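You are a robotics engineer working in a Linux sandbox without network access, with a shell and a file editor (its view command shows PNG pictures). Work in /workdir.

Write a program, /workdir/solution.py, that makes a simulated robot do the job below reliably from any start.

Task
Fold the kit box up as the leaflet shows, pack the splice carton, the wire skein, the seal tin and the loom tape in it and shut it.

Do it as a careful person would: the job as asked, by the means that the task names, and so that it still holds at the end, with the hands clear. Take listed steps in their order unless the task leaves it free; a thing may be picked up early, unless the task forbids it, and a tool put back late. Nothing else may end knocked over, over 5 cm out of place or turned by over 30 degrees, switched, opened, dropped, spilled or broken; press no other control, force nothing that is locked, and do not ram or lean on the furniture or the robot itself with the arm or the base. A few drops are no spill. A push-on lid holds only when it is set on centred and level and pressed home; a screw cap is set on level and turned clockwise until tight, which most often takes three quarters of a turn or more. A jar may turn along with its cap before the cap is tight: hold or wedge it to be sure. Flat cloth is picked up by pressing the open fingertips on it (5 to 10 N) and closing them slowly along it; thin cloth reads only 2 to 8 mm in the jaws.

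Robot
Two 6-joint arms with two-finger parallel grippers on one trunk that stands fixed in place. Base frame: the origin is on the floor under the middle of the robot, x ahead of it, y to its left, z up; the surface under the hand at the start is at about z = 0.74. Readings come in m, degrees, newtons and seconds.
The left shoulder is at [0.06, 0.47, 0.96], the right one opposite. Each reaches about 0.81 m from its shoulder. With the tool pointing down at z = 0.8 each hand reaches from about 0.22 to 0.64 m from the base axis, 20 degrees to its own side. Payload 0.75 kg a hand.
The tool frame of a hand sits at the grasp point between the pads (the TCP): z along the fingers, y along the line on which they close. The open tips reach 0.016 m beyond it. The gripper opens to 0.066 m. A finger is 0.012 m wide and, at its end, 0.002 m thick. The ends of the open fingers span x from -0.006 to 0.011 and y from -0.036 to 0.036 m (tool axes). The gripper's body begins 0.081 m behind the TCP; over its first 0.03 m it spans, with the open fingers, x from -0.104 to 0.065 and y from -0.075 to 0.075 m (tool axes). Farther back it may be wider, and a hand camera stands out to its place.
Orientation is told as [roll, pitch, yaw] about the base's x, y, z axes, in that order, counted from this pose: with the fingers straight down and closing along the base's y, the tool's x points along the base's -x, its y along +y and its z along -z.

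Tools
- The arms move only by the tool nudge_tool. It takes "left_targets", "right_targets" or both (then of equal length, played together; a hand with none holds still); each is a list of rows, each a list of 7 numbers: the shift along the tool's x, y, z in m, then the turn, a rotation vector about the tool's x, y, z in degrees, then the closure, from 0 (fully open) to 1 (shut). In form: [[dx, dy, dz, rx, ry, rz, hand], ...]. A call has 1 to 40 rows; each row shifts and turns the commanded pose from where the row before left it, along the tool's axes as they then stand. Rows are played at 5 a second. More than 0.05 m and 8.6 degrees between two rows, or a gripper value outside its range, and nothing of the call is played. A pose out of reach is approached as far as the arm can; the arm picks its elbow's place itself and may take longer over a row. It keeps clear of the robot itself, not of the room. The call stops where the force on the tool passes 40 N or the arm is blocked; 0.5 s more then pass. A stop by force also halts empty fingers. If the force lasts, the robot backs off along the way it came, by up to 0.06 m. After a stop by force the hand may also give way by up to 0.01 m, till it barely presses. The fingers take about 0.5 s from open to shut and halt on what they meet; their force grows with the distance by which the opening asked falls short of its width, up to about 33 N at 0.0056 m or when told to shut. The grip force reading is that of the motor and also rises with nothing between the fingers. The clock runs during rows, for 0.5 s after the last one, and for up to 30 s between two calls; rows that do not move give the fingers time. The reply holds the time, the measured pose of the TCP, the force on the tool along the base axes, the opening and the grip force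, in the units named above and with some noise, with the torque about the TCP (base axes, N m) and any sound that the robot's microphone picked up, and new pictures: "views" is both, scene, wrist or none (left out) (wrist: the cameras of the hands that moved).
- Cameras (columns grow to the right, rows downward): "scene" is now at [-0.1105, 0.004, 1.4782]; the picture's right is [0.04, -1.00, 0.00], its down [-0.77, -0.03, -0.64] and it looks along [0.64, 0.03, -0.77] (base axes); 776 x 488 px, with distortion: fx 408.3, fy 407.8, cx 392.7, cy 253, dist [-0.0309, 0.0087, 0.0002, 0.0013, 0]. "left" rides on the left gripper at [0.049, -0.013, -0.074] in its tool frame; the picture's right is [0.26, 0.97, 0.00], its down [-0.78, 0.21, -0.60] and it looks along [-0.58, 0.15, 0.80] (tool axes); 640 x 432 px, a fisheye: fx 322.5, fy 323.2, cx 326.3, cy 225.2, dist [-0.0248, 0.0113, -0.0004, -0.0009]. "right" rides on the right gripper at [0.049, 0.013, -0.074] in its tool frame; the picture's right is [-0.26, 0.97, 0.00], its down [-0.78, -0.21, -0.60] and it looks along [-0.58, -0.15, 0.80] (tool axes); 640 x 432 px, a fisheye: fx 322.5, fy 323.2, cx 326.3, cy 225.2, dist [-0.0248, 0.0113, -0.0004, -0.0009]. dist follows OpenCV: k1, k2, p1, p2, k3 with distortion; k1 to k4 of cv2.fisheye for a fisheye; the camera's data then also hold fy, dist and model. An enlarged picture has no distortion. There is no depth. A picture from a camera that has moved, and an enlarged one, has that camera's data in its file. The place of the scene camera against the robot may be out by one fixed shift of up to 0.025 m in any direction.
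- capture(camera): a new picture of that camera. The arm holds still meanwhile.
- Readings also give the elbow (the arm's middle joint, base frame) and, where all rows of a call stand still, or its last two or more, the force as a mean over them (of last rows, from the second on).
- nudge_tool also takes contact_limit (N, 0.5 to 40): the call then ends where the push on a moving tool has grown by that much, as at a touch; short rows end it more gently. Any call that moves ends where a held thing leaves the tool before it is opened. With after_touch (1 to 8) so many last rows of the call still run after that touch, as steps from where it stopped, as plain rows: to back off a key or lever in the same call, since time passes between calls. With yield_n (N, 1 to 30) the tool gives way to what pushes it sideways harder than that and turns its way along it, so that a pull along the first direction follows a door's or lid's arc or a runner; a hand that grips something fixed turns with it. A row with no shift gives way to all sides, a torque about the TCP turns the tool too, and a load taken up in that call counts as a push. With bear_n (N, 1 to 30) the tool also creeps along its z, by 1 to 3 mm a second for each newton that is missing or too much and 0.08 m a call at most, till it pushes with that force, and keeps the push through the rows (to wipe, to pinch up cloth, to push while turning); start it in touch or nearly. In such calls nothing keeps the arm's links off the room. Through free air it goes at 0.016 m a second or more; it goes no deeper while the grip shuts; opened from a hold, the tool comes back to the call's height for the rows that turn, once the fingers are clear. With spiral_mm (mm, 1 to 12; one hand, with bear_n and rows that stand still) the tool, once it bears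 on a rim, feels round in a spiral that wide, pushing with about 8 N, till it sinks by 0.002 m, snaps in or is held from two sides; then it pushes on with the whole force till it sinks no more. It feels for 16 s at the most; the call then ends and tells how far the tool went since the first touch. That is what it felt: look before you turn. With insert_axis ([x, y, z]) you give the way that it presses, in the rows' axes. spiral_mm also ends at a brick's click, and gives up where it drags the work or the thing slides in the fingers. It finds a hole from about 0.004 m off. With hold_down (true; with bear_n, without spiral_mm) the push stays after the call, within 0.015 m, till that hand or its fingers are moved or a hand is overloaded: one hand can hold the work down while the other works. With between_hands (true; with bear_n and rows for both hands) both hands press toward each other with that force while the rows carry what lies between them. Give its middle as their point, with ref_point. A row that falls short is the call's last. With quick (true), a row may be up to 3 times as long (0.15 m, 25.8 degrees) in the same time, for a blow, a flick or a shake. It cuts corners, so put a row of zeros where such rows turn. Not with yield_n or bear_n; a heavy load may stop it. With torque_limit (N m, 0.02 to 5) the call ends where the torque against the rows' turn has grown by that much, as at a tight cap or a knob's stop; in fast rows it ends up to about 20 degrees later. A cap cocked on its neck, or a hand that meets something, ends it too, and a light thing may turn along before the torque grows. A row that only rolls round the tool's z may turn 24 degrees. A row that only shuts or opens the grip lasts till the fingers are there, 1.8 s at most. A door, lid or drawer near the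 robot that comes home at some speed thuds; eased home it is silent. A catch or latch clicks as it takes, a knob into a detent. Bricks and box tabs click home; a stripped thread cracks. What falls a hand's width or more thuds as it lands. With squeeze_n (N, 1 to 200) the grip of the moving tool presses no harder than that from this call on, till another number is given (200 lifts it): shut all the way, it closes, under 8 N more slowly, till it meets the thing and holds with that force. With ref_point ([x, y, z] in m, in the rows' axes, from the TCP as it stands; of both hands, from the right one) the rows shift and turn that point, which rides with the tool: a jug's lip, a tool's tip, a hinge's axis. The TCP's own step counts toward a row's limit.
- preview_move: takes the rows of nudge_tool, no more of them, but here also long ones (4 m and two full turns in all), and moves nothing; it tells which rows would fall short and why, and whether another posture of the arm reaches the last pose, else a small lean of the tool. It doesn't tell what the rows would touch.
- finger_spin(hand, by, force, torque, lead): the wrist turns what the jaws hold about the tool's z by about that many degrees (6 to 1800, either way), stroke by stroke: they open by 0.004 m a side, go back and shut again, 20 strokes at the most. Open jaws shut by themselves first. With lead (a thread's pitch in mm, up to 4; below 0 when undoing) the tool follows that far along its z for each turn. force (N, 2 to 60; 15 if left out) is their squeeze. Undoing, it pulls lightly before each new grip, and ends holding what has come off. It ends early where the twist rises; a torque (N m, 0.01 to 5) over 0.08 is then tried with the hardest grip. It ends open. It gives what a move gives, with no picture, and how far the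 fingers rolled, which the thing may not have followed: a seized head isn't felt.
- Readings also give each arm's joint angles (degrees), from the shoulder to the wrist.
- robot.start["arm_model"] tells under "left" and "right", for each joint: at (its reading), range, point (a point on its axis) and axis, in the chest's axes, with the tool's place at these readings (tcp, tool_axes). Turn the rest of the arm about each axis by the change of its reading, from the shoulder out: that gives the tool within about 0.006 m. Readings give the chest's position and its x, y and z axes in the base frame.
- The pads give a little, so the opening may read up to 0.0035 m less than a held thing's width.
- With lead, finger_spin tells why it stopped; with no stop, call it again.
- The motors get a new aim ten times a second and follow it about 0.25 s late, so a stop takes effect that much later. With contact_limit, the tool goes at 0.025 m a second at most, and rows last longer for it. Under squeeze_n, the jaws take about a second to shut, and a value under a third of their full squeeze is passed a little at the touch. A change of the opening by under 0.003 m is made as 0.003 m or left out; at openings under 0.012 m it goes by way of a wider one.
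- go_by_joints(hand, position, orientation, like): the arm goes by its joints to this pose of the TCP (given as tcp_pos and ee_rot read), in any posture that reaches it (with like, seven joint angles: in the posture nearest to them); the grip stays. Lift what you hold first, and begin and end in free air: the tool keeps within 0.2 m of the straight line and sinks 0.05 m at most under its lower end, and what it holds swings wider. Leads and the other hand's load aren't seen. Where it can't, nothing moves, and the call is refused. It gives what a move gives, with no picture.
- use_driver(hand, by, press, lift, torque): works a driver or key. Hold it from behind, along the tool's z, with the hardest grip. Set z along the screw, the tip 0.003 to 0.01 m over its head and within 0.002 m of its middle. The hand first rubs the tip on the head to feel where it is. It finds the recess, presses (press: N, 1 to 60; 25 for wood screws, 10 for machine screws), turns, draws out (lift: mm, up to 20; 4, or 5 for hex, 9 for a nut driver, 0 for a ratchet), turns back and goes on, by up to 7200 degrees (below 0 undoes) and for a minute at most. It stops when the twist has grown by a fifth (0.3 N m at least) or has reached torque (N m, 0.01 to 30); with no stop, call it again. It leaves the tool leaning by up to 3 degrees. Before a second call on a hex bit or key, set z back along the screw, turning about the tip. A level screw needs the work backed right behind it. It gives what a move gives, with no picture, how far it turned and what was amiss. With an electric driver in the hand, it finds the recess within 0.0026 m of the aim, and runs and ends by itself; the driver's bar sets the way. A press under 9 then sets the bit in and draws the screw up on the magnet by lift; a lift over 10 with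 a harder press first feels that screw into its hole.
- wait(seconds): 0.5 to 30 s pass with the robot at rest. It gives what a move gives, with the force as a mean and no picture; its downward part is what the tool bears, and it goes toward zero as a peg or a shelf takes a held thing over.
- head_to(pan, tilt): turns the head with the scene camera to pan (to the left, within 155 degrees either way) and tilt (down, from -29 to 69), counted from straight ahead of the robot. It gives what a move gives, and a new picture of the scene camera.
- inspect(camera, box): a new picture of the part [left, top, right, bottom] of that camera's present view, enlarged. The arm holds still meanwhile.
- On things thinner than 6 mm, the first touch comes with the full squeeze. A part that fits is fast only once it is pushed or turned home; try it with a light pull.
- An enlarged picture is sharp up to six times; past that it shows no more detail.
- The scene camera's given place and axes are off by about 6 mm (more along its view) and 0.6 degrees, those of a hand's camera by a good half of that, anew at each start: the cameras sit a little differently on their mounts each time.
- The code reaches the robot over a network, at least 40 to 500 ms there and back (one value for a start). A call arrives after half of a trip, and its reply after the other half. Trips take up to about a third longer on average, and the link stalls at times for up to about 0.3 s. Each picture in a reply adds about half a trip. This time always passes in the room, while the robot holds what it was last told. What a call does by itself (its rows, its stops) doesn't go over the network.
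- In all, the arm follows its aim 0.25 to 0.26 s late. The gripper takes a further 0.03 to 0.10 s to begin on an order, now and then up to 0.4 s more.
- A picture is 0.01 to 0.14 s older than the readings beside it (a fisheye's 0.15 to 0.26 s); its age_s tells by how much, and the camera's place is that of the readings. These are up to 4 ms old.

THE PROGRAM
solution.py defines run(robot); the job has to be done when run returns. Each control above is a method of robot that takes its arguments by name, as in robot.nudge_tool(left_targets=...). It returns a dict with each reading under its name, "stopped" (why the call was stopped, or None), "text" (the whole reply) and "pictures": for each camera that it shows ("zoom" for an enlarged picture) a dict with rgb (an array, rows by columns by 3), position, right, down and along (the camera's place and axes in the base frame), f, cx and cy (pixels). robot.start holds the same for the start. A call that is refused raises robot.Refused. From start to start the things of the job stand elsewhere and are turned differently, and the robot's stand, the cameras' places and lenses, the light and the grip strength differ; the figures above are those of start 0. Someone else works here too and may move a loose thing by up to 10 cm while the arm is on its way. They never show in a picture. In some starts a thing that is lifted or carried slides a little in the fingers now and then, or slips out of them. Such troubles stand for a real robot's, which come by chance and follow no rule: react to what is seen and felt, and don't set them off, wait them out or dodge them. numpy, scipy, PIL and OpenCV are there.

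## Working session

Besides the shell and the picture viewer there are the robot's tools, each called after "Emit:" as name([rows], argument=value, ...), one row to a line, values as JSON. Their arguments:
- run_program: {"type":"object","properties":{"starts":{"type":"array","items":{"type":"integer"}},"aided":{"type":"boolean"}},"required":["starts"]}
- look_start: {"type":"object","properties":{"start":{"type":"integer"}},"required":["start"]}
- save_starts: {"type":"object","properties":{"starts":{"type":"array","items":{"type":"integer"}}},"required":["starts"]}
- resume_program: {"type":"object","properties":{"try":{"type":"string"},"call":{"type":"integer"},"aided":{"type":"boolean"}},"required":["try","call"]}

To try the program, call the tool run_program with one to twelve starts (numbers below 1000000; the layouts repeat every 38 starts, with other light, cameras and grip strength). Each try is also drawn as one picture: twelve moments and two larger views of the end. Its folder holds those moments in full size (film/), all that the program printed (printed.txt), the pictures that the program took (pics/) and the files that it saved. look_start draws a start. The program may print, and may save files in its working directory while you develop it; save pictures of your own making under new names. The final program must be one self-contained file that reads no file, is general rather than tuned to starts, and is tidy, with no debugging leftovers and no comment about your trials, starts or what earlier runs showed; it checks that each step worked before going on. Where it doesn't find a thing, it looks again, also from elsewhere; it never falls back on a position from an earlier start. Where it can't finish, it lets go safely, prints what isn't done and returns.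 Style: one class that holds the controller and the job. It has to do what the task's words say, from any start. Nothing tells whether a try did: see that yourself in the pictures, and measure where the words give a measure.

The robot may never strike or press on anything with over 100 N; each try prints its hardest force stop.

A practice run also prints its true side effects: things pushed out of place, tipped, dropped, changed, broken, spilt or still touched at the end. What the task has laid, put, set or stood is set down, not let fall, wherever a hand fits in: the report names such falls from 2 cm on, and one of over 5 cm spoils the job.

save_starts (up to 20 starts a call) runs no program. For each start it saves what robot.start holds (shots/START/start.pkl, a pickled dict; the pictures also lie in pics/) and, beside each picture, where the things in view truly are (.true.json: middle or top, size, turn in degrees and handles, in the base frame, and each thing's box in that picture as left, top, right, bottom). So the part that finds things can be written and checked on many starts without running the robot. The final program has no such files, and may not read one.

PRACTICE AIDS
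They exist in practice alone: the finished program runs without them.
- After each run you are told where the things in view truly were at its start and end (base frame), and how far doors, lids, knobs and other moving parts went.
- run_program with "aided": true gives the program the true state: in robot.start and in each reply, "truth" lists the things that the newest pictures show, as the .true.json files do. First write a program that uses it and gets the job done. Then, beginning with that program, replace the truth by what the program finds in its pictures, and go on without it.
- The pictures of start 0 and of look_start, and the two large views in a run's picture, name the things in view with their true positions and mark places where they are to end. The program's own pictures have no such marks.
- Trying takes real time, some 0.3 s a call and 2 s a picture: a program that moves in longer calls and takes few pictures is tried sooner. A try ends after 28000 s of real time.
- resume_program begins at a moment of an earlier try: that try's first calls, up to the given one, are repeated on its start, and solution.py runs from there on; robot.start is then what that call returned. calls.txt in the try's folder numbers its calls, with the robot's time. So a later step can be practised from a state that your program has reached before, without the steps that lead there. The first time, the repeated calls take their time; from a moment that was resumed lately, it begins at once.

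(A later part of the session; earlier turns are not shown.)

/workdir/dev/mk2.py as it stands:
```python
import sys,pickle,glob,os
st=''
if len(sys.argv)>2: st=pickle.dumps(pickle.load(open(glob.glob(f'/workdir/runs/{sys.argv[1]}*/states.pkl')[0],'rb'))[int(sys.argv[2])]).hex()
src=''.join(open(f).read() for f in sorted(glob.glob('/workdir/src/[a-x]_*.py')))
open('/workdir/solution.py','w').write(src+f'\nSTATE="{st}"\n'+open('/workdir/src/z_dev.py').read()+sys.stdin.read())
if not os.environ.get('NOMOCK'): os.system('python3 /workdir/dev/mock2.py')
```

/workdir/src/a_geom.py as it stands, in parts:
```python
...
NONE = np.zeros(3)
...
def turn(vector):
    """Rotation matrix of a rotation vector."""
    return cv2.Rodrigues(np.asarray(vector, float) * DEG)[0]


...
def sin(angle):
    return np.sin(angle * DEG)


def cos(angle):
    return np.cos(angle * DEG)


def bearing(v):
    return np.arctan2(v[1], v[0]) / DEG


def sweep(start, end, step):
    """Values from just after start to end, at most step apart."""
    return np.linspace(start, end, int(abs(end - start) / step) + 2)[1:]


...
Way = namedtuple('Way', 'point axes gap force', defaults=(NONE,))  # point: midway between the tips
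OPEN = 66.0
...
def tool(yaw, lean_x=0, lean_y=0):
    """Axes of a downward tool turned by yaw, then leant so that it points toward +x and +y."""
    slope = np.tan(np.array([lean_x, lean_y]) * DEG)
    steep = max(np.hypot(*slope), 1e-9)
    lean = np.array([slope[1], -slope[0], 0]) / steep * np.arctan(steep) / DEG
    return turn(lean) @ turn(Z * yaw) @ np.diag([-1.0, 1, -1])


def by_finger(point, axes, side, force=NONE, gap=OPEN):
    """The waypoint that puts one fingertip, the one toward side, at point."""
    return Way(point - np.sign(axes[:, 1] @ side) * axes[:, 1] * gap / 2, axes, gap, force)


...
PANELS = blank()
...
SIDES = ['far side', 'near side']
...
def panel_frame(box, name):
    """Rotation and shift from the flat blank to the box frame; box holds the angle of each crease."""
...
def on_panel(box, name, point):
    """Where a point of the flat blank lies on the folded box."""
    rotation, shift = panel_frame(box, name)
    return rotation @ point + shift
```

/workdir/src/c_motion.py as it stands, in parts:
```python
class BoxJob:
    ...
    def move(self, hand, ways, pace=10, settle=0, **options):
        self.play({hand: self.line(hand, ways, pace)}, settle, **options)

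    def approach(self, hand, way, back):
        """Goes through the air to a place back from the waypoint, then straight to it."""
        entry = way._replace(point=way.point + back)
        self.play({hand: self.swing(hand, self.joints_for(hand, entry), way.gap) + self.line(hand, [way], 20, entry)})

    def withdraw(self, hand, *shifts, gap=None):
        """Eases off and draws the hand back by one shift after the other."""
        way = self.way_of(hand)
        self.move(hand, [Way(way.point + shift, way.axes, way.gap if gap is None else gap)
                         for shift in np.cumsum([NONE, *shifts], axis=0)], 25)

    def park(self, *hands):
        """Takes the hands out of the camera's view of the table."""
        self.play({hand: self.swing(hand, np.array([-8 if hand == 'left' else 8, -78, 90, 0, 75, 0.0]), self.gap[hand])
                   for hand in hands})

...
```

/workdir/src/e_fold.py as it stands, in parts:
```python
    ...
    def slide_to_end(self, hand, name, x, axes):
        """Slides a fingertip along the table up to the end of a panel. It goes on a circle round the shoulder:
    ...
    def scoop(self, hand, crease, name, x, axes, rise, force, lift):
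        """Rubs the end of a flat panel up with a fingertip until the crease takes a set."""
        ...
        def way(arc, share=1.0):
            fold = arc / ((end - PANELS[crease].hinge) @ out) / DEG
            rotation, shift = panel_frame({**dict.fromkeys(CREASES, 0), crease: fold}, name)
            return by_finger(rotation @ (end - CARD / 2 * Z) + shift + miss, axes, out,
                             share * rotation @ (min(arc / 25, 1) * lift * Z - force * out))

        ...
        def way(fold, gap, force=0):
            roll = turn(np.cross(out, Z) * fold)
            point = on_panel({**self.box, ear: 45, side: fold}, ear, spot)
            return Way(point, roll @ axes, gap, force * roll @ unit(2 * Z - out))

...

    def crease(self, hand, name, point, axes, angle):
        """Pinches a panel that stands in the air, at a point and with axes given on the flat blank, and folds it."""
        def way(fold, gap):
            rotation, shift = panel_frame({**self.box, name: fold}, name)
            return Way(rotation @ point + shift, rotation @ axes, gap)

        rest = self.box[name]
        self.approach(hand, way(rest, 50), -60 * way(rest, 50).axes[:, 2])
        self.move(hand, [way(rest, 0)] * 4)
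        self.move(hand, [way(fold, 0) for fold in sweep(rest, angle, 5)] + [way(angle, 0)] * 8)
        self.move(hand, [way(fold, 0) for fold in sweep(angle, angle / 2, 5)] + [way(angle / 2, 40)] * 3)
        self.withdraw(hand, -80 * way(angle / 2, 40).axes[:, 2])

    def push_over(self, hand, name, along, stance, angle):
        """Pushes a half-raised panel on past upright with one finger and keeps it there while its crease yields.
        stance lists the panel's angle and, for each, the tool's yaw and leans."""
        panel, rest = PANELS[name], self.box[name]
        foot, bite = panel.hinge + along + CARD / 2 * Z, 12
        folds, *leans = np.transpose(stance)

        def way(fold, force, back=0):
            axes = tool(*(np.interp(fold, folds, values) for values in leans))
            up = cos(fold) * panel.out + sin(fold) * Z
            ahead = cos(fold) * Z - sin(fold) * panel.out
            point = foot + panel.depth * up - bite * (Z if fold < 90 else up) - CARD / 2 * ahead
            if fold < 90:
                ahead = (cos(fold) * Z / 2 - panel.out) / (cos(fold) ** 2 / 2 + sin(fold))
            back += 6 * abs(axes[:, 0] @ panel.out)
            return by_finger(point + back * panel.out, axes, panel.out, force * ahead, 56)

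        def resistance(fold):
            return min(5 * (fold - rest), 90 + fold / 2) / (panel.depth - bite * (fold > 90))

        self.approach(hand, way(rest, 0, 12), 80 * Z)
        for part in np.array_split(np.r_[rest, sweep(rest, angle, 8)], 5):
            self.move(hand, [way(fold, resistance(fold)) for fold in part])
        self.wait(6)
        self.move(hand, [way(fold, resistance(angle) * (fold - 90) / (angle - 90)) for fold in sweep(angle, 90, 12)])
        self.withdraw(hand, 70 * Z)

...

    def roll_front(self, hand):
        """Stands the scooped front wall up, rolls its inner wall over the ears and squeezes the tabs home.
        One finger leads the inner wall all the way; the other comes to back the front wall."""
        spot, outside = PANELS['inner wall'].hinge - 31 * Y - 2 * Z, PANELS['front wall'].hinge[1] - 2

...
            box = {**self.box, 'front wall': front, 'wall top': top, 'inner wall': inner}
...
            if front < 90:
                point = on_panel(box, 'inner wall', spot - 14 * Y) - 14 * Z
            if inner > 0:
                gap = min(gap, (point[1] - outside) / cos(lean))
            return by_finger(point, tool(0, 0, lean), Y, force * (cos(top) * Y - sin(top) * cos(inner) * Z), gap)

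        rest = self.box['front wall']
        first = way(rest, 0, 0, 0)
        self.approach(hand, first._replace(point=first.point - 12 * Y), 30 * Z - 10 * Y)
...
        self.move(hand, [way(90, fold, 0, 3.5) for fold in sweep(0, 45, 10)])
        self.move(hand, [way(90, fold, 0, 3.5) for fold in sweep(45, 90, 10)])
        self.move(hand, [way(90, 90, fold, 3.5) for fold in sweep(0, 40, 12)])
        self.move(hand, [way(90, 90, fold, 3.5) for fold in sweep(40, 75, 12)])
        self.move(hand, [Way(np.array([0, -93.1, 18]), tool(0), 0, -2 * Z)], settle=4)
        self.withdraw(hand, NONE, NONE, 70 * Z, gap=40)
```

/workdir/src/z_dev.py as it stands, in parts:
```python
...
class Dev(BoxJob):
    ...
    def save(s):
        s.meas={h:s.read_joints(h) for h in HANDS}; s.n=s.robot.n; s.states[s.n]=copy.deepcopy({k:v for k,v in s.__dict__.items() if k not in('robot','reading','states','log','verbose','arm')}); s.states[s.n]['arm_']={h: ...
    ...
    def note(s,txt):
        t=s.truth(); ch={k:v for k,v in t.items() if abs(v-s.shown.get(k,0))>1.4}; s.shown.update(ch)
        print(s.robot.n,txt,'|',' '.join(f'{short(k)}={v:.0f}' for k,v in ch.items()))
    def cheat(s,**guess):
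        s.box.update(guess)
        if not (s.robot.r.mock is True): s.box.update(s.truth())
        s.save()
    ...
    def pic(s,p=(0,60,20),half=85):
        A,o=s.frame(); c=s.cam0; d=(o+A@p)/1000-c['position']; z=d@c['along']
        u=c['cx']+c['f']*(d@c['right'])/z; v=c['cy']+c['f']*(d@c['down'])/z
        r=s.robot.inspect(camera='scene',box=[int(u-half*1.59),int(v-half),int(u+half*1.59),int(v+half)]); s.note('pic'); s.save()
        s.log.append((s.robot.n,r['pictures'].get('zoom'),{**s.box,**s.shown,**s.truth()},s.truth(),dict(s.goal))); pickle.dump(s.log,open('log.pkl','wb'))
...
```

```bash
cd /workdir; python3 - <<'E'
p='src/e_fold.py'; s=open(p).read()
a=s.index("        end, miss = self.slide_to_end(hand, 'inner wall'"); b=s.index("        self.move(hand, [way(90, fold, 0, 3.5) for fold in sweep(0, 45")
s=s[:a]+'''        def way(front, top, inner, force):
            box = {**self.box, 'front wall': front, 'wall top': top, 'inner wall': inner}
            point, lean, gap = on_panel(box, 'inner wall', spot), 25 * (1 - inner / 90), 50 * (top > 0)
            if front < 90:
                point = on_panel(box, 'inner wall', spot - 14 * Y) - 14 * Z
            if inner > 0:
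                gap = min(gap, (point[1] - outside) / cos(lean))
            return by_finger(point, tool(0, 0, lean), Y, force * (cos(top) * Y - sin(top) * cos(inner) * Z), gap)

        rest = self.box['front wall']
        first = way(rest, 0, 0, 0)
        self.approach(hand, first._replace(point=first.point - 12 * Y), 30 * Z - 10 * Y)
        self.move(hand, [first] + [way(fold, 0, 0, 2) for fold in sweep(rest, 90, 8)])
'''+s[b:]
open(p,'w').write(s)
E
python3 dev/mk2.py 048 91 <<'E'
def run(robot):
    j=Dev(robot,23); F,B=j.front,j.rear
    j.cheat(); j.verbose=False
    j.scoop(F,'front wall','inner wall',0,tool(0,0,12),50,8,2.4); j.cheat(**{'front wall':5}); j.note('rest')
    j.scoop(F,'front wall','inner wall',0,tool(0,0,28),115,4,2.4); j.cheat(**{'front wall':30}); j.note('rest'); j.verbose=True
    assert j.box['front wall']>15
    j.roll_front(F)
    j.withdraw(B,100*Z); j.park(F,B); j.pic((0,-50,20),50); j.cheat()
E
```

```text
mock ok
```

Emit:
resume_program(try="runs/048_start23", call=91, aided=true)

```text
start 23: the program crashed; ended at 273 s after 21 calls; force stops 1, the hardest at 40 N; side effects: rk box is still touched; rk box front is still touched; rk box inner is still touched; picture: runs/049_start23/film.png
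truly, at the start (base frame, m): kit box middle [0.432, -0.057, 0.741], turned -1.0 degrees; splice carton middle [0.453, -0.357, 0.75], turned 33.0 degrees; kit box inside top [0.432, -0.056, 0.743], turned -1.0 degrees; wire skein middle [0.481, 0.477, 0.749], turned 26.0 degrees; seal tin middle [0.55, -0.429, 0.749], turned 114.0 degrees; loom tape middle [0.636, -0.446, 0.749], turned 163.0 degrees; kit box left back ear middle [0.319, 0.066, 0.741], turned to 0.0 degrees (shut 90.0, open 0.0); kit box back wall middle [0.435, 0.063, 0.741], turned to -0.0 degrees (shut 90.0, open 0.0); kit box left side middle [0.316, -0.054, 0.741], turned to 0.0 degrees (shut 90.0, open 0.0); kit box inner wall middle [0.427, -0.232, 0.741], turned to 0.0 degrees (shut 90.0, open 0.0); kit box left lid wing middle [0.332, 0.185, 0.741], turned to 0.0 degrees (shut 90.0, open 0.0); kit box wall top middle [0.428, -0.206, 0.741], turned to -0.0 degrees (shut 90.0, open 0.0); kit box lid middle [0.438, 0.179, 0.741], turned to 0.0 degrees (shut 90.0, open 0.0); kit box left front ear middle [0.313, -0.177, 0.741], turned to -0.0 degrees (shut 90.0, open 0.0); kit box front wall middle [0.429, -0.178, 0.741], turned to -0.0 degrees (shut 90.0, open 0.0); kit box right back ear middle [0.55, 0.06, 0.741], turned to 0.0 degrees (shut 90.0, open 0.0)
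truly, at the end (base frame, m): kit box middle [0.433, -0.05, 0.741], turned -2.0 degrees; splice carton middle [0.453, -0.357, 0.75], turned 33.0 degrees; kit box inside top [0.433, -0.048, 0.743], turned -2.0 degrees; wire skein middle [0.481, 0.477, 0.749], turned 26.0 degrees; seal tin middle [0.55, -0.429, 0.749], turned 114.0 degrees; loom tape middle [0.636, -0.446, 0.749], turned 163.0 degrees; kit box wall top middle [0.43, -0.141, 0.792], turned to 41.5 degrees (shut 90.0, open 0.0); kit box inner wall middle [0.431, -0.115, 0.797], turned to 38.6 degrees (shut 90.0, open 0.0); kit box front wall middle [0.43, -0.145, 0.766], turned to 94.0 degrees (shut 90.0, open 0.0); kit box back wall middle [0.436, 0.071, 0.742], turned to 0.0 degrees (shut 90.0, open 0.0); kit box left back ear middle [0.365, 0.049, 0.77], turned to 82.7 degrees (shut 90.0, open 0.0); kit box left front ear middle [0.36, -0.129, 0.77], turned to 115.6 degrees (shut 90.0, open 0.0); kit box right front ear middle [0.501, -0.132, 0.77], turned to 116.8 degrees (shut 90.0, open 0.0); kit box right back ear middle [0.506, 0.048, 0.77], turned to 75.7 degrees (shut 90.0, open 0.0); kit box left side middle [0.336, -0.047, 0.765], turned to 78.7 degrees (shut 90.0, open 0.0); kit box right side middle [0.529, -0.053, 0.765], turned to 78.4 degrees (shut 90.0, open 0.0)
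truly, parts that move: kit box left back ear turns from 90 (shut) to 0 (open) degrees: 0 at the start, 0 to 82.8 on the way, 82.7 at the end; kit box back wall turns from 90 (shut) to 0 (open) degrees: -0 at the start, -0 to -0 on the way, 0 at the end; kit box left side turns from 90 (shut) to 0 (open) degrees: 0 at the start, 0 to 78.7 on the way, 78.7 at the end; kit box inner wall turns from 90 (shut) to 0 (open) degrees: 0 at the start, 0 to 39.1 on the way, 38.6 at the end; kit box left lid wing turns from 90 (shut) to 0 (open) degrees: 0 at the start, 0 to 0 on the way, 0 at the end; kit box wall top turns from 90 (shut) to 0 (open) degrees: -0 at the start, -0 to 44.3 on the way, 41.5 at the end; kit box lid turns from 90 (shut) to 0 (open) degrees: 0 at the start, 0 to 0 on the way, -0 at the end; kit box left front ear turns from 90 (shut) to 0 (open) degrees: -0 at the start, -0 to 117.2 on the way, 115.6 at the end
   14.2 tip in panel [ 0.4 -0.2  1.7] other F [-1.5, 2.1, 22.4]
100 rest | wT=10 Y=-52
   6.0 tip in panel [-15.6   3.    0.2] other F [-0.8, 0.3, 21.5]
107 rest | wT=12 fW=29
109 roll_f r -2,-98,88 e-2,0,1 F-2,-3,0 g0.0 | iW=4 wT=18 fW=80 ffE=86
110 roll_f r -3,-88,68 e-3,5,1 F-3,-3,6 g50.0 | iW=12 wT=31 fW=95 nfE=108 ffE=105
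111 roll_f r -2,-77,51 e-2,4,10 F-11,-8,22 g50.0 | wT=44 iW=29 nfE=117 ffE=118 nS=77 fS=77
112 roll_f r 2,-73,54 e0,0,0 F2,1,4 g40.0 !!['stops so far: 1, the hardest at 40 N', 'stopped in row 4 (right hand): the force on the tool passed its limit at 40 N (the readings are from after the stop); the commanded pose is now the measured one'] | wT=42 iW=39 nfE=115 nS=79 X=433 Y=-50
Traceback (most recent call last):
  File "solution.py", line 531, in run
    j.roll_front(F)
    ~~~~~~~~~~~~^^^
  File "solution.py", line 448, in roll_front
    self.move(hand, [way(90, 90, fold, 3.5) for fold in sweep(0, 40, 12)])
    ~~~~~~~~~^^^^^^^^^^^^^^^^^^^^^^^^^^^^^^^^^^^^^^^^^^^^^^^^^^^^^^^^^^^^^
  File "solution.py", line 285, in move
    self.play({hand: self.line(hand, ways, pace)}, settle, **options)
    ~~~~~~~~~^^^^^^^^^^^^^^^^^^^^^^^^^^^^^^^^^^^^^^^^^^^^^^^^^^^^^^^^
  File "solution.py", line 502, in play
    try: super().play(paths,settle,**kw)
         ~~~~~~~~~~~~^^^^^^^^^^^^^^^^^^^
  File "solution.py", line 282, in play
    raise RuntimeError(f'a move was cut short ({self.reading["stopped"]})')
RuntimeError: a move was cut short (stopped in row 4 (right hand): the force on the tool passed its limit at 40 N (the readings are from after the stop); the commanded pose is now the measured one)
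```

```bash
cd /workdir; python3 - <<'E'
p='src/e_fold.py'; s=open(p).read()
a=s.index("    def roll_front(")
s=s[:a]+'''    def tap_side(self, hand, name):
        """Nudges a standing side upright from outside."""
        out, axes = PANELS[name].out, tool(0, 0, 8)
        point = PANELS[name].hinge + 8 * out - 60 * Y + 36 * Z
        self.approach(hand, Way(point + 28 * out, axes, 0), 60 * Z)
        self.move(hand, [Way(point, axes, 0, -1.5 * out)], settle=6)
        self.withdraw(hand, 20 * out, 60 * Z)

'''+s[a:]
s=s.replace("25 * (1 - inner / 90), 50 * (top > 0)","25 * (1 - top / 90), OPEN * (top > 0)").replace("way(90, fold, 0, 3.5)","way(90, fold, 0, 2+fold/30)").replace("way(90, 90, fold, 3.5)","way(90, 90, fold, 5)")
s=s.replace("force * (cos(top) * Y - sin(top) * cos(inner) * Z)","force * (cos(top) * Y / 2 - sin(top) * cos(inner) * Z)")
open(p,'w').write(s)
E
python3 dev/mk2.py 049 107 <<'E'
def run(robot):
    j=Dev(robot,23); F,B=j.front,j.rear
    j.withdraw(F,50*Z)
    for n in SIDES: j.tap_side(F,n); j.note('rest')
    j.cheat()
    try: j.roll_front(F)
    except RuntimeError as e: j.pic((0,-80,30),40); return
    j.withdraw(B,100*Z); j.park(F,B); j.pic((0,-50,20),50); j.cheat()
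E
```

```text
mock okWARN 109 ['tap_side', 'approach'] {'lim': 3}  [array([ 34., -14.,  23.,   3.,  79.,  35.])]
```

Emit:
resume_program(try="runs/049_start23", call=107, aided=true)

```text
start 23: the program ran to its end; ended at 300 s after 18 calls; force stops 0; side effects: none; picture: runs/050_start23/film.png
truly, at the start (base frame, m): kit box middle [0.432, -0.057, 0.741], turned -1.0 degrees; splice carton middle [0.453, -0.357, 0.75], turned 33.0 degrees; kit box inside top [0.432, -0.056, 0.743], turned -1.0 degrees; wire skein middle [0.481, 0.477, 0.749], turned 26.0 degrees; seal tin middle [0.55, -0.429, 0.749], turned 114.0 degrees; loom tape middle [0.636, -0.446, 0.749], turned 163.0 degrees; kit box left back ear middle [0.319, 0.066, 0.741], turned to 0.0 degrees (shut 90.0, open 0.0); kit box back wall middle [0.435, 0.063, 0.741], turned to -0.0 degrees (shut 90.0, open 0.0); kit box left side middle [0.316, -0.054, 0.741], turned to 0.0 degrees (shut 90.0, open 0.0); kit box inner wall middle [0.427, -0.232, 0.741], turned to 0.0 degrees (shut 90.0, open 0.0); kit box left lid wing middle [0.332, 0.185, 0.741], turned to 0.0 degrees (shut 90.0, open 0.0); kit box wall top middle [0.428, -0.206, 0.741], turned to -0.0 degrees (shut 90.0, open 0.0); kit box lid middle [0.438, 0.179, 0.741], turned to 0.0 degrees (shut 90.0, open 0.0); kit box left front ear middle [0.313, -0.177, 0.741], turned to -0.0 degrees (shut 90.0, open 0.0); kit box front wall middle [0.429, -0.178, 0.741], turned to -0.0 degrees (shut 90.0, open 0.0); kit box right back ear middle [0.55, 0.06, 0.741], turned to 0.0 degrees (shut 90.0, open 0.0)
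truly, at the end (base frame, m): kit box middle [0.43, -0.053, 0.742], turned -3.0 degrees; splice carton middle [0.453, -0.357, 0.75], turned 33.0 degrees; kit box inside top [0.43, -0.052, 0.743], turned -3.0 degrees; wire skein middle [0.481, 0.477, 0.749], turned 26.0 degrees; seal tin middle [0.55, -0.429, 0.749], turned 114.0 degrees; loom tape middle [0.636, -0.446, 0.749], turned 163.0 degrees; kit box lid flap middle [0.447, 0.293, 0.741], turned to 0.0 degrees (shut 90.0, open 0.0); kit box inner wall middle [0.424, -0.168, 0.803], turned to 60.4 degrees (shut 90.0, open 0.0); kit box wall top middle [0.423, -0.182, 0.782], turned to 18.6 degrees (shut 90.0, open 0.0); kit box front wall middle [0.424, -0.165, 0.76], turned to 50.2 degrees (shut 90.0, open 0.0); kit box lid middle [0.441, 0.183, 0.741], turned to -0.0 degrees (shut 90.0, open 0.0); kit box right front ear middle [0.492, -0.154, 0.77], turned to 82.3 degrees (shut 90.0, open 0.0); kit box left lid wing middle [0.336, 0.191, 0.742], turned to 0.0 degrees (shut 90.0, open 0.0); kit box left front ear middle [0.36, -0.145, 0.768], turned to 87.4 degrees (shut 90.0, open 0.0); kit box right lid wing middle [0.547, 0.181, 0.742], turned to 0.0 degrees (shut 90.0, open 0.0); kit box back wall middle [0.436, 0.067, 0.742], turned to -0.0 degrees (shut 90.0, open 0.0)
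truly, parts that move: kit box left back ear turns from 90 (shut) to 0 (open) degrees: 0 at the start, 0 to 82.8 on the way, 82.7 at the end; kit box back wall turns from 90 (shut) to 0 (open) degrees: -0 at the start, -0 to -0 on the way, -0 at the end; kit box left side turns from 90 (shut) to 0 (open) degrees: 0 at the start, 0 to 92 on the way, 84.2 at the end; kit box inner wall turns from 90 (shut) to 0 (open) degrees: 0 at the start, 0 to 115.8 on the way, 60.4 at the end; kit box left lid wing turns from 90 (shut) to 0 (open) degrees: 0 at the start, 0 to 0 on the way, 0 at the end; kit box wall top turns from 90 (shut) to 0 (open) degrees: -0 at the start, -0 to 40.9 on the way, 18.6 at the end; kit box lid turns from 90 (shut) to 0 (open) degrees: 0 at the start, 0 to 0 on the way, -0 at the end; kit box left front ear turns from 90 (shut) to 0 (open) degrees: -0 at the start, -0 to 104.2 on the way, 87.4 at the end
110 tap_si r 104,-64,33 e4,-4,-3 F8,3,-3 g0.0 | ffE=88 fS=92 fW=28 wT=12 X=428
111 rest | ffE=82 fS=79 YA=-3
113 tap_si r -99,-62,37 e1,-2,1 F-5,-3,4 g0.0 | nS=92
114 rest | nS=84
116 roll_f r 0,-100,86 e0,-2,-1 F-3,-3,1 g0.0 | iW=5 wT=18 fW=78 ffE=87
117 roll_f r 1,-104,71 e1,-1,1 F-2,-3,5 g65.7 | iW=12 wT=31 fW=92 ffE=96 nfE=104
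118 roll_f r 1,-96,53 e1,-4,1 F-3,-5,13 g65.3 | wT=29 iW=70 nfE=100
119 roll_f r 1,-80,34 e1,1,3 F0,1,10 g33.8 | iW=95 wT=36 ffE=92 nfE=92 fS=84
120 roll_f r 1,-85,32 e1,4,12 F-3,-3,13 g23.4 | iW=108 fW=90 ffE=90 nfE=90
121 roll_f r 1,-88,32 e1,5,14 F-5,-2,14 g16.7 | wT=41 iW=116 nS=86 fS=86
125 pic | iW=60 wT=19 fW=50 ffE=82 nfE=87
```

```bash
cd /workdir; python3 dev/mk2.py 050 121 <<'E'
def run(robot):
    j=Dev(robot,23); F,B=j.front,j.rear
    def P(): print('    grip',j.reading[F+'_finger_force'])
    P(); p=np.array([0,-93.1,28.])
    for g in (0,0,22,0,0):
        j.move(F,[Way(p,tool(0),g,-3*Z)],settle=2); P()
    j.move(F,[Way(p,tool(0),0,-10*Z)],settle=2); P()
    j.move(F,[Way(p,tool(0),0,-18*Z)],settle=2); P()
    j.pic((0,-80,30),30); j.robot.capture(camera=F)
E
```

```text
mock ok
```

Emit:
resume_program(try="runs/050_start23", call=121, aided=true)

```text
start 23: the program ran to its end; ended at 303 s after 9 calls; force stops 0; side effects: rk box is still touched; rk box front is still touched; rk box inner is still touched; picture: runs/051_start23/film.png
truly, at the start (base frame, m): kit box middle [0.432, -0.057, 0.741], turned -1.0 degrees; splice carton middle [0.453, -0.357, 0.75], turned 33.0 degrees; kit box inside top [0.432, -0.056, 0.743], turned -1.0 degrees; wire skein middle [0.481, 0.477, 0.749], turned 26.0 degrees; seal tin middle [0.55, -0.429, 0.749], turned 114.0 degrees; loom tape middle [0.636, -0.446, 0.749], turned 163.0 degrees; kit box left back ear middle [0.319, 0.066, 0.741], turned to 0.0 degrees (shut 90.0, open 0.0); kit box back wall middle [0.435, 0.063, 0.741], turned to -0.0 degrees (shut 90.0, open 0.0); kit box left side middle [0.316, -0.054, 0.741], turned to 0.0 degrees (shut 90.0, open 0.0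); kit box inner wall middle [0.427, -0.232, 0.741], turned to 0.0 degrees (shut 90.0, open 0.0); kit box left lid wing middle [0.332, 0.185, 0.741], turned to 0.0 degrees (shut 90.0, open 0.0); kit box wall top middle [0.428, -0.206, 0.741], turned to -0.0 degrees (shut 90.0, open 0.0); kit box lid middle [0.438, 0.179, 0.741], turned to 0.0 degrees (shut 90.0, open 0.0); kit box left front ear middle [0.313, -0.177, 0.741], turned to -0.0 degrees (shut 90.0, open 0.0); kit box front wall middle [0.429, -0.178, 0.741], turned to -0.0 degrees (shut 90.0, open 0.0); kit box right back ear middle [0.55, 0.06, 0.741], turned to 0.0 degrees (shut 90.0, open 0.0)
truly, at the end (base frame, m): kit box middle [0.428, -0.053, 0.741], turned -3.0 degrees; splice carton middle [0.453, -0.357, 0.75], turned 33.0 degrees; kit box inside top [0.428, -0.052, 0.743], turned -3.0 degrees; wire skein middle [0.481, 0.477, 0.749], turned 26.0 degrees; seal tin middle [0.55, -0.429, 0.749], turned 114.0 degrees; loom tape middle [0.636, -0.446, 0.749], turned 163.0 degrees; kit box wall top middle [0.423, -0.146, 0.791], turned to 59.5 degrees (shut 90.0, open 0.0); kit box inner wall middle [0.423, -0.143, 0.769], turned to 119.9 degrees (shut 90.0, open 0.0); kit box front wall middle [0.423, -0.15, 0.766], turned to 90.5 degrees (shut 90.0, open 0.0); kit box back wall middle [0.435, 0.067, 0.742], turned to 0.0 degrees (shut 90.0, open 0.0); kit box right front ear middle [0.486, -0.15, 0.767], turned to 90.0 degrees (shut 90.0, open 0.0); kit box left front ear middle [0.36, -0.143, 0.767], turned to 90.0 degrees (shut 90.0, open 0.0); kit box left back ear middle [0.368, 0.047, 0.766], turned to 82.7 degrees (shut 90.0, open 0.0); kit box right back ear middle [0.5, 0.043, 0.766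], turned to 75.7 degrees (shut 90.0, open 0.0); kit box left side middle [0.336, -0.048, 0.766], turned to 87.9 degrees (shut 90.0, open 0.0); kit box right side middle [0.52, -0.058, 0.766], turned to 87.9 degrees (shut 90.0, open 0.0)
truly, parts that move: kit box left back ear turns from 90 (shut) to 0 (open) degrees: 0 at the start, 0 to 82.7 on the way, 82.7 at the end; kit box back wall turns from 90 (shut) to 0 (open) degrees: -0 at the start, -0 to -0 on the way, 0 at the end; kit box left side turns from 90 (shut) to 0 (open) degrees: 0 at the start, 0 to 92 on the way, 87.9 at the end; kit box inner wall turns from 90 (shut) to 0 (open) degrees: 0 at the start, 0 to 123.4 on the way, 119.9 at the end; kit box left lid wing turns from 90 (shut) to 0 (open) degrees: 0 at the start, 0 to 0 on the way, 0 at the end; kit box wall top turns from 90 (shut) to 0 (open) degrees: -0 at the start, -0 to 59.5 on the way, 59.5 at the end; kit box lid turns from 90 (shut) to 0 (open) degrees: 0 at the start, 0 to 0 on the way, -0 at the end; kit box left front ear turns from 90 (shut) to 0 (open) degrees: -0 at the start, -0 to 104.2 on the way, 90 at the end
    grip 20.6
122 run r 1,-92,31 e1,1,3 F0,1,2 g9.2 | wT=52 iW=123
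    grip 25.2
123 run r 1,-92,31 e1,1,3 F0,1,1 g8.5 | wT=55
    grip 22.8
124 run r 0,-92,32 e0,1,4 F0,2,2 g22.9 | wT=46 iW=114
    grip 1.4
125 run r 0,-92,32 e0,1,4 F-1,0,1 g8.3 | wT=54 iW=123 nS=88 fS=88
    grip 32.8
126 run r 0,-93,32 e0,0,4 F-1,1,1 g7.9 | wT=57
    grip 32.8
127 run r 0,-93,32 e0,0,4 F-3,-2,22 g7.7 | wT=58 iW=121
    grip 32.6
128 run r 0,-93,32 e0,0,4 F1,2,34 g7.9 | 
    grip 32.9
129 pic |
```

```bash
cd /workdir; python3 - <<'E'
p='src/e_fold.py'; s=open(p).read()
a=s.index("    def crease("); b=s.index("    def push_over(")
s=s[:a]+'''    def bend(self, hand, name, point, axes, bent, sprung, force=NONE):
        """Pinches a panel that stands in the air, at a point and with axes given on the flat blank, takes the
        creases to the angles in bent, and lets go at those in sprung."""
        def way(box, gap, push=NONE):
            rotation, shift = panel_frame(box, name)
            return Way(rotation @ point + shift, rotation @ axes, gap, push)

        def between(start, end):
            count = sum(abs(end[key] - start[key]) for key in bent) / 8
            return [{**start, **{key: start[key] + t * (end[key] - start[key]) for key in bent}}
                    for t in sweep(0, 1, 1 / count)]

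        first, most, last = self.box, {**self.box, **bent}, {**self.box, **sprung}
        self.approach(hand, way(first, 36), -55 * way(first, 36).axes[:, 2])
        self.move(hand, [way(first, 0)] * 4)
        self.move(hand, [way(box, 0, force) for box in between(first, most)], settle=15)
        self.move(hand, [way(box, 0) for box in between(most, last)] + [way(last, 36)] * 3)
        self.withdraw(hand, -70 * way(last, 36).axes[:, 2])

'''+s[b:]
open(p,'w').write(s)
E
python3 dev/mk2.py 049 107 <<'E'
def run(robot):
    j=Dev(robot,23); F,B=j.front,j.rear; j.box.update({'front wall':29,'wall top':12})
    j.bend(F,'inner wall',-168*Y,turn(X*90)@tool(0),{'front wall':8,'wall top':122,'inner wall':5},{'front wall':20,'wall top':66,'inner wall':0},2*Y)
    j.cheat(**{'front wall':20,'wall top':66}); j.note('rest')
    j.pic((0,-100,30),40); j.cheat()
E
```

```text
mock okWARN 110 ['bend', 'move'] {'hh': 4, 'lim': 1}  [array([ 50., -12.,  32., -30., 108.,  55.])]
WARN 111 ['bend', 'move'] {'hh': 18}  [array([ 36., -45.,  83.,   1.,  52.,  36.])]
```

```bash
cd /workdir; python3 dev/mk2.py 049 107 <<'E'
def run(robot):
    j=Dev(robot,23); F,B=j.front,j.rear; j.box.update({'front wall':29,'wall top':12})
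    j.bend(F,'inner wall',-168*Y,turn(Z*-25)@turn(X*90)@tool(0),{'front wall':6,'wall top':118,'inner wall':4},{'front wall':20,'wall top':66,'inner wall':0},2*Y)
    j.cheat(**{'front wall':20,'wall top':66}); j.note('rest')
    j.pic((0,-100,30),40); j.cheat()
E
```

```text
109 bend r 0,-156,40 e0,0,0 F0,-1,0 g2.0 | nbE=0 nS=0 wT=-0 nfE=-0 fbE=0 X=432 Y=-57
110 bend r 0,-156,40 e0,-26,15 F0,-1,0 g2.0 | 

lf.reading = self.robot.nudge_tool(**targets, **options)
                   ~~~~~~~~~~~~~~~~~~~~~^^^^^^^^^^^^^^^^^^^^^^
  File "/workdir/solution.py", line 478, in f
    s.n+=1; s.last=getattr(s.r,name)(**kw); return s.last
                   ~~~~~~~~~~~~~~~~~^^^^^^
  File "/workdir/dev/mock2.py", line 41, in nudge_tool
    for row in kw.get(h+'_targets',[]): assert np.linalg.norm(row[:3])<=0.05 and np.linalg.norm(row[3:6])<=8.6,row
                                               ^^^^^^^^^^^^^^^^^^^^^^^^^^^^^^^^^^^^^^^^^^^^^^^^^^^^^^^^^^^^^^^
AssertionError: [-0.0010986141402063822, -0.017573990760506683, 0.004940911527922344, 9.723885495337873, -0.9704079219007743, -1.9746159596793322, 1.0]
WARN 110 ['bend', 'move'] {'sing': 3, 'hh': 17, 'box': 9} near side [array([ 56., -28.,  68., -46.,  78.,  71.])]
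```

Emit:
resume_program(try="runs/049_start23", call=107, aided=true)

```text
start 23: the program crashed; ended at 267 s after 3 calls; force stops 0; side effects: rk box is still touched; rk box inner is still touched; picture: runs/052_start23/film.png
truly, at the start (base frame, m): kit box middle [0.432, -0.057, 0.741], turned -1.0 degrees; splice carton middle [0.453, -0.357, 0.75], turned 33.0 degrees; kit box inside top [0.432, -0.056, 0.743], turned -1.0 degrees; wire skein middle [0.481, 0.477, 0.749], turned 26.0 degrees; seal tin middle [0.55, -0.429, 0.749], turned 114.0 degrees; loom tape middle [0.636, -0.446, 0.749], turned 163.0 degrees; kit box left back ear middle [0.319, 0.066, 0.741], turned to 0.0 degrees (shut 90.0, open 0.0); kit box back wall middle [0.435, 0.063, 0.741], turned to -0.0 degrees (shut 90.0, open 0.0); kit box left side middle [0.316, -0.054, 0.741], turned to 0.0 degrees (shut 90.0, open 0.0); kit box inner wall middle [0.427, -0.232, 0.741], turned to 0.0 degrees (shut 90.0, open 0.0); kit box left lid wing middle [0.332, 0.185, 0.741], turned to 0.0 degrees (shut 90.0, open 0.0); kit box wall top middle [0.428, -0.206, 0.741], turned to -0.0 degrees (shut 90.0, open 0.0); kit box lid middle [0.438, 0.179, 0.741], turned to 0.0 degrees (shut 90.0, open 0.0); kit box left front ear middle [0.313, -0.177, 0.741], turned to -0.0 degrees (shut 90.0, open 0.0); kit box front wall middle [0.429, -0.178, 0.741], turned to -0.0 degrees (shut 90.0, open 0.0); kit box right back ear middle [0.55, 0.06, 0.741], turned to 0.0 degrees (shut 90.0, open 0.0)
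truly, at the end (base frame, m): kit box middle [0.43, -0.052, 0.741], turned -2.0 degrees; splice carton middle [0.453, -0.357, 0.75], turned 33.0 degrees; kit box inside top [0.43, -0.05, 0.743], turned -2.0 degrees; wire skein middle [0.481, 0.477, 0.749], turned 26.0 degrees; seal tin middle [0.55, -0.429, 0.749], turned 114.0 degrees; loom tape middle [0.636, -0.446, 0.749], turned 163.0 degrees; kit box inner wall middle [0.423, -0.214, 0.785], turned to 1.6 degrees (shut 90.0, open 0.0); kit box wall top middle [0.424, -0.194, 0.767], turned to 11.9 degrees (shut 90.0, open 0.0); kit box back wall middle [0.434, 0.069, 0.741], turned to 0.0 degrees (shut 90.0, open 0.0); kit box front wall middle [0.425, -0.17, 0.753], turned to 28.5 degrees (shut 90.0, open 0.0); kit box left back ear middle [0.362, 0.047, 0.772], turned to 82.7 degrees (shut 90.0, open 0.0); kit box right back ear middle [0.507, 0.045, 0.772], turned to 75.7 degrees (shut 90.0, open 0.0); kit box left front ear middle [0.356, -0.144, 0.772], turned to 87.4 degrees (shut 90.0, open 0.0); kit box right front ear middle [0.497, -0.152, 0.773], turned to 82.2 degrees (shut 90.0, open 0.0); kit box left side middle [0.332, -0.048, 0.765], turned to 74.9 degrees (shut 90.0, open 0.0); kit box right side middle [0.528, -0.056, 0.765], turned to 72.7 degrees (shut 90.0, open 0.0)
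truly, parts that move: kit box left back ear turns from 90 (shut) to 0 (open) degrees: 0 at the start, 0 to 82.7 on the way, 82.7 at the end; kit box back wall turns from 90 (shut) to 0 (open) degrees: -0 at the start, -0 to -0 on the way, 0 at the end; kit box left side turns from 90 (shut) to 0 (open) degrees: 0 at the start, 0 to 74.9 on the way, 74.9 at the end; kit box inner wall turns from 90 (shut) to 0 (open) degrees: 0 at the start, 0 to 1.6 on the way, 1.6 at the end; kit box left lid wing turns from 90 (shut) to 0 (open) degrees: 0 at the start, 0 to 0 on the way, 0 at the end; kit box wall top turns from 90 (shut) to 0 (open) degrees: -0 at the start, -0 to 11.9 on the way, 11.9 at the end; kit box lid turns from 90 (shut) to 0 (open) degrees: 0 at the start, 0 to 0 on the way, 0 at the end; kit box left front ear turns from 90 (shut) to 0 (open) degrees: -0 at the start, -0 to 87.4 on the way, 87.4 at the end
109 bend r 3,-156,41 e3,0,0 F-3,-4,4 g1.8 | iW=2 wT=12 fW=28
110 bend r 3,-156,41 e3,-25,15 F-3,-4,4 g1.8 | 
Traceback (most recent call last):
  File "solution.py", line 541, in run
    j.bend(F,'inner wall',-168*Y,turn(Z*-25)@turn(X*90)@tool(0),{'front wall':6,'wall top':118,'inner wall':4},{'front wall':20,'wall top':66,'inner wall':0},2*Y)
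    ~~~~~~^^^^^^^^^^^^^^^^^^^^^^^^^^^^^^^^^^^^^^^^^^^^^^^^^^^^^^^^^^^^^^^^^^^^^^^^^^^^^^^^^^^^^^^^^^^^^^^^^^^^^^^^^^^^^^^^^^^^^^^^^^^^^^^^^^^^^^^^^^^^^^^^^^^^^^^^
  File "solution.py", line 388, in bend
    self.move(hand, [way(box, 0, force) for box in between(first, most)], settle=15)
    ~~~~~~~~~^^^^^^^^^^^^^^^^^^^^^^^^^^^^^^^^^^^^^^^^^^^^^^^^^^^^^^^^^^^^^^^^^^^^^^^
  File "solution.py", line 285, in move
    self.play({hand: self.line(hand, ways, pace)}, settle, **options)
    ~~~~~~~~~^^^^^^^^^^^^^^^^^^^^^^^^^^^^^^^^^^^^^^^^^^^^^^^^^^^^^^^^
  File "solution.py", line 516, in play
    try: super().play(paths,settle,**kw)
         ~~~~~~~~~~~~^^^^^^^^^^^^^^^^^^^
  File "solution.py", line 278, in play
    self.reading = self.robot.nudge_tool(**targets, **options)
                   ~~~~~~~~~~~~~~~~~~~~~^^^^^^^^^^^^^^^^^^^^^^
  File "solution.py", line 478, in f
    s.n+=1; s.last=getattr(s.r,name)(**kw); return s.last
                   ~~~~~~~~~~~~~~~~~^^^^^^
Refused: row 6 steps farther than a row can; nothing moved
```

```bash
cd /workdir; python3 dev/mk2.py 049 107 <<'E'
def run(robot):
    j=Dev(robot,23); F,B=j.front,j.rear; j.box.update({'front wall':29,'wall top':12})
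    j.bend(F,'inner wall',-168*Y-35*X,turn(X*90)@tool(0),{'front wall':5,'wall top':116,'inner wall':4},{'front wall':20,'wall top':66,'inner wall':0},2*Y)
    j.cheat(**{'front wall':20,'wall top':66}); j.note('rest')
    j.pic((0,-100,30),40); j.cheat()
E
```

```text
mock ok
```

Emit:
resume_program(try="runs/049_start23", call=107, aided=true)

```text
start 23: the program ran to its end; ended at 278 s after 6 calls; force stops 0; side effects: rk box is still touched; picture: runs/053_start23/film.png
truly, at the start (base frame, m): kit box middle [0.432, -0.057, 0.741], turned -1.0 degrees; splice carton middle [0.453, -0.357, 0.75], turned 33.0 degrees; kit box inside top [0.432, -0.056, 0.743], turned -1.0 degrees; wire skein middle [0.481, 0.477, 0.749], turned 26.0 degrees; seal tin middle [0.55, -0.429, 0.749], turned 114.0 degrees; loom tape middle [0.636, -0.446, 0.749], turned 163.0 degrees; kit box left back ear middle [0.319, 0.066, 0.741], turned to 0.0 degrees (shut 90.0, open 0.0); kit box back wall middle [0.435, 0.063, 0.741], turned to -0.0 degrees (shut 90.0, open 0.0); kit box left side middle [0.316, -0.054, 0.741], turned to 0.0 degrees (shut 90.0, open 0.0); kit box inner wall middle [0.427, -0.232, 0.741], turned to 0.0 degrees (shut 90.0, open 0.0); kit box left lid wing middle [0.332, 0.185, 0.741], turned to 0.0 degrees (shut 90.0, open 0.0); kit box wall top middle [0.428, -0.206, 0.741], turned to -0.0 degrees (shut 90.0, open 0.0); kit box lid middle [0.438, 0.179, 0.741], turned to 0.0 degrees (shut 90.0, open 0.0); kit box left front ear middle [0.313, -0.177, 0.741], turned to -0.0 degrees (shut 90.0, open 0.0); kit box front wall middle [0.429, -0.178, 0.741], turned to -0.0 degrees (shut 90.0, open 0.0); kit box right back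 ear middle [0.55, 0.06, 0.741], turned to 0.0 degrees (shut 90.0, open 0.0)
truly, at the end (base frame, m): kit box middle [0.43, -0.052, 0.741], turned -2.0 degrees; splice carton middle [0.453, -0.357, 0.75], turned 33.0 degrees; kit box inside top [0.43, -0.05, 0.743], turned -2.0 degrees; wire skein middle [0.481, 0.477, 0.749], turned 26.0 degrees; seal tin middle [0.55, -0.429, 0.749], turned 114.0 degrees; loom tape middle [0.636, -0.446, 0.749], turned 163.0 degrees; kit box back wall middle [0.434, 0.069, 0.741], turned to 0.0 degrees (shut 90.0, open 0.0); kit box left back ear middle [0.364, 0.047, 0.77], turned to 82.7 degrees (shut 90.0, open 0.0); kit box inner wall middle [0.423, -0.2, 0.787], turned to 1.1 degrees (shut 90.0, open 0.0); kit box right back ear middle [0.507, 0.045, 0.772], turned to 75.7 degrees (shut 90.0, open 0.0); kit box left side middle [0.334, -0.048, 0.765], turned to 79.1 degrees (shut 90.0, open 0.0); kit box wall top middle [0.424, -0.195, 0.761], turned to 57.7 degrees (shut 90.0, open 0.0); kit box left front ear middle [0.358, -0.144, 0.771], turned to 87.4 degrees (shut 90.0, open 0.0); kit box right side middle [0.528, -0.056, 0.765], turned to 72.7 degrees (shut 90.0, open 0.0); kit box front wall middle [0.425, -0.171, 0.75], turned to 19.4 degrees (shut 90.0, open 0.0); kit box right front ear middle [0.496, -0.152, 0.773], turned to 82.2 degrees (shut 90.0, open 0.0)
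truly, parts that move: kit box left back ear turns from 90 (shut) to 0 (open) degrees: 0 at the start, 0 to 82.7 on the way, 82.7 at the end; kit box back wall turns from 90 (shut) to 0 (open) degrees: -0 at the start, -0 to -0 on the way, 0 at the end; kit box left side turns from 90 (shut) to 0 (open) degrees: 0 at the start, 0 to 79.1 on the way, 79.1 at the end; kit box inner wall turns from 90 (shut) to 0 (open) degrees: 0 at the start, 0 to 10.7 on the way, 1.1 at the end; kit box left lid wing turns from 90 (shut) to 0 (open) degrees: 0 at the start, 0 to 0 on the way, 0 at the end; kit box wall top turns from 90 (shut) to 0 (open) degrees: -0 at the start, -0 to 104.7 on the way, 57.7 at the end; kit box lid turns from 90 (shut) to 0 (open) degrees: 0 at the start, 0 to 0 on the way, 0 at the end; kit box left front ear turns from 90 (shut) to 0 (open) degrees: -0 at the start, -0 to 93.8 on the way, 87.4 at the end
109 bend r -31,-153,41 e4,3,1 F-3,-3,3 g1.8 | iW=2 wT=12 fW=29
110 bend r -28,-131,31 e7,0,6 F2,-2,6 g1.8 | iW=11 wT=105 fW=8 nfE=94 nS=78
111 bend r -33,-144,41 e2,-1,0 F2,2,-2 g35.8 | iW=1 wT=58 fW=19 nfE=87
112 rest | 
113 pic |
```

```bash
cd /workdir; python3 - <<'E'
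p='src/e_fold.py'; s=open(p).read()
a=s.index("    def roll_front(")
s=s[:a]+'''    def roll_front(self, hand):
        """One finger stands the front wall up and backs it, while the other rolls the inner wall over the
        ears. Then they squeeze the tabs home."""
        def backing(front, height=40):
            return on_panel({**self.box, 'front wall': front}, 'front wall', PANELS['front wall'].hinge - height * Y - 2 * Z)

        def raising(front, force):
            return by_finger(backing(front, 46 - front / 15), tool(0, 0, 45), -Y, force * (sin(front) * Y + cos(front) * Z))

        def rolling(inner, force):
            box = {'front wall': 87, 'wall top': 90 + min(inner, 0), 'inner wall': max(inner, 0)}
            leading = on_panel(box, 'inner wall', PANELS['inner wall'].hinge - 34 * Y - 2 * Z)
            behind = backing(87, min(40, leading[2]))
            span = leading - behind
            return Way((leading + behind) / 2, tool(0, 0, bearing(span[1:])), np.linalg.norm(span),
                       force * cos(inner) * (-Z - Y / 4))

        rest = max(self.box['front wall'], 15)
        self.approach(hand, raising(rest, 0)._replace(point=raising(rest, 0).point - 12 * Y), 50 * Z - 25 * Y)
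        self.move(hand, [raising(rest, 0)] + [raising(front, 2.5) for front in sweep(rest, 50, 8)])
        self.move(hand, [raising(front, 2.5) for front in sweep(50, 85, 8)])
        self.move(hand, [rolling(inner, (inner + 45) / 9) for inner in sweep(-45, 0, 8)])
        self.move(hand, [rolling(inner, 7) for inner in sweep(0, 30, 8)])
        self.move(hand, [rolling(inner, 7) for inner in sweep(30, 60, 8)])
        self.move(hand, [rolling(inner, 7) for inner in sweep(60, 80, 8)])
        for _ in range(2):
            self.move(hand, [rolling(85, 0)._replace(gap=0)], settle=3)
        self.withdraw(hand, NONE, NONE, 70 * Z, gap=30)
'''
open(p,'w').write(s)
E
python3 dev/mk2.py 053 113 <<'E'
def run(robot):
    j=Dev(robot,23); F,B=j.front,j.rear
    try: j.roll_front(F)
    except RuntimeError as e: j.pic((0,-80,30),40); return
    j.withdraw(B,100*Z); j.park(F,B); j.pic((0,-50,20),50); j.cheat()
E
```

```text
mock ok
```

Emit:
resume_program(try="runs/053_start23", call=113, aided=true)

```text
start 23: the program ran to its end; ended at 302 s after 13 calls; force stops 0; side effects: rk box front is still touched; rk box roll is still touched; rk box inner is still touched; picture: runs/054_start23/film.png
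truly, at the start (base frame, m): kit box middle [0.432, -0.057, 0.741], turned -1.0 degrees; splice carton middle [0.453, -0.357, 0.75], turned 33.0 degrees; kit box inside top [0.432, -0.056, 0.743], turned -1.0 degrees; wire skein middle [0.481, 0.477, 0.749], turned 26.0 degrees; seal tin middle [0.55, -0.429, 0.749], turned 114.0 degrees; loom tape middle [0.636, -0.446, 0.749], turned 163.0 degrees; kit box left back ear middle [0.319, 0.066, 0.741], turned to 0.0 degrees (shut 90.0, open 0.0); kit box back wall middle [0.435, 0.063, 0.741], turned to -0.0 degrees (shut 90.0, open 0.0); kit box left side middle [0.316, -0.054, 0.741], turned to 0.0 degrees (shut 90.0, open 0.0); kit box inner wall middle [0.427, -0.232, 0.741], turned to 0.0 degrees (shut 90.0, open 0.0); kit box left lid wing middle [0.332, 0.185, 0.741], turned to 0.0 degrees (shut 90.0, open 0.0); kit box wall top middle [0.428, -0.206, 0.741], turned to -0.0 degrees (shut 90.0, open 0.0); kit box lid middle [0.438, 0.179, 0.741], turned to 0.0 degrees (shut 90.0, open 0.0); kit box left front ear middle [0.313, -0.177, 0.741], turned to -0.0 degrees (shut 90.0, open 0.0); kit box front wall middle [0.429, -0.178, 0.741], turned to -0.0 degrees (shut 90.0, open 0.0); kit box right back ear middle [0.55, 0.06, 0.741], turned to 0.0 degrees (shut 90.0, open 0.0)
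truly, at the end (base frame, m): kit box middle [0.417, -0.335, 0.899], turned 7.0 degrees; kit box inside top [0.417, -0.333, 0.899], turned 7.0 degrees; wire skein middle [0.481, 0.477, 0.749], turned 26.0 degrees; kit box inner wall middle [0.419, -0.416, 0.992], turned to 97.5 degrees (shut 90.0, open 0.0); kit box wall top middle [0.422, -0.439, 0.992], turned to 22.7 degrees (shut 90.0, open 0.0); kit box front wall middle [0.423, -0.429, 0.967], turned to 37.8 degrees (shut 90.0, open 0.0); kit box right front ear middle [0.484, -0.4, 0.973], turned to 81.0 degrees (shut 90.0, open 0.0); kit box left front ear middle [0.357, -0.416, 0.962], turned to 81.6 degrees (shut 90.0, open 0.0); kit box right side middle [0.506, -0.312, 0.928], turned to 85.9 degrees (shut 90.0, open 0.0); kit box left side middle [0.322, -0.335, 0.912], turned to 85.7 degrees (shut 90.0, open 0.0); kit box left back ear middle [0.341, -0.246, 0.869], turned to 82.3 degrees (shut 90.0, open 0.0); kit box right back ear middle [0.473, -0.227, 0.879], turned to 75.4 degrees (shut 90.0, open 0.0); kit box back wall middle [0.409, -0.228, 0.842], turned to 3.0 degrees (shut 90.0, open 0.0); kit box lid middle [0.4, -0.122, 0.797], turned to 3.2 degrees (shut 90.0, open 0.0); kit box right lid wing middle [0.504, -0.106, 0.805], turned to 0.0 degrees (shut 90.0, open 0.0); kit box left lid wing middle [0.295, -0.133, 0.787], turned to 0.0 degrees (shut 90.0, open 0.0)
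truly, parts that move: kit box left back ear turns from 90 (shut) to 0 (open) degrees: 0 at the start, 0 to 82.7 on the way, 82.3 at the end; kit box back wall turns from 90 (shut) to 0 (open) degrees: -0 at the start, -0 to 12 on the way, 3 at the end; kit box left side turns from 90 (shut) to 0 (open) degrees: 0 at the start, 0 to 90.7 on the way, 85.7 at the end; kit box inner wall turns from 90 (shut) to 0 (open) degrees: 0 at the start, 0 to 97.5 on the way, 97.5 at the end; kit box left lid wing turns from 90 (shut) to 0 (open) degrees: 0 at the start, 0 to 0 on the way, 0 at the end; kit box wall top turns from 90 (shut) to 0 (open) degrees: -0 at the start, -0 to 104.7 on the way, 22.7 at the end; kit box lid turns from 90 (shut) to 0 (open) degrees: 0 at the start, 0 to 3.2 on the way, 3.2 at the end; kit box left front ear turns from 90 (shut) to 0 (open) degrees: -0 at the start, -0 to 103.4 on the way, 81.6 at the end
115 roll_f r 2,-103,55 e2,-1,-1 F-1,-4,-3 g66.1 | fW=45
116 roll_f r 3,-81,64 e3,-2,-1 F-3,-5,3 g66.1 | fW=78 ffE=89
117 roll_f r 4,-85,47 e4,-5,0 F0,-1,8 g52.7 | iW=10 wT=93 fW=69 ffE=109 nfE=101 nS=86 fS=85
118 roll_f r 5,-83,41 e5,-2,4 F-2,-1,15 g51.3 | iW=44 wT=71 fW=74 ffE=114 nfE=103 nS=91 fS=92
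119 roll_f r 6,-83,41 e6,3,18 F-7,-4,30 g50.8 | iW=49 wT=65
120 roll_f r 6,-82,40 e6,9,23 F-8,-5,27 g50.0 | iW=59 wT=56 fW=76 nfE=100
121 roll_f r 6,-82,40 e6,10,23 F-7,-4,25 g49.1 | iW=68 wT=48 nfE=97 nS=88
122 roll_f r 6,-83,40 e6,10,23 F-8,-4,25 g48.2 | iW=76 wT=40 ffE=113 nfE=94
126 pic | iW=98 wT=23 fW=38 ffE=81 nfE=82 fS=86 nS=86 bW=3 X=416 Y=-330 YA=5 TI=29
```

```bash
cd /workdir; ls runs/054_start23/film runs/054_start23/pics; python3 - <<'E'
from PIL import Image
im=Image.open('runs/054_start23/film.png'); print(im.size); im.crop((0,600,1280,1000)).save('dev/m.png')
E
```

```text
runs/054_start23/film:
00_261s.png
01_261s.png
02_276s.png
03_276s.png
04_276s.png
05_276s.png
06_292s.png
07_292s.png
08_292s.png
09_292s.png
10_302s.png
11_302s.png

runs/054_start23/pics:
151_zoom.json
151_zoom.png
165_zoom.json
165_zoom.png
(1280, 1000)
```

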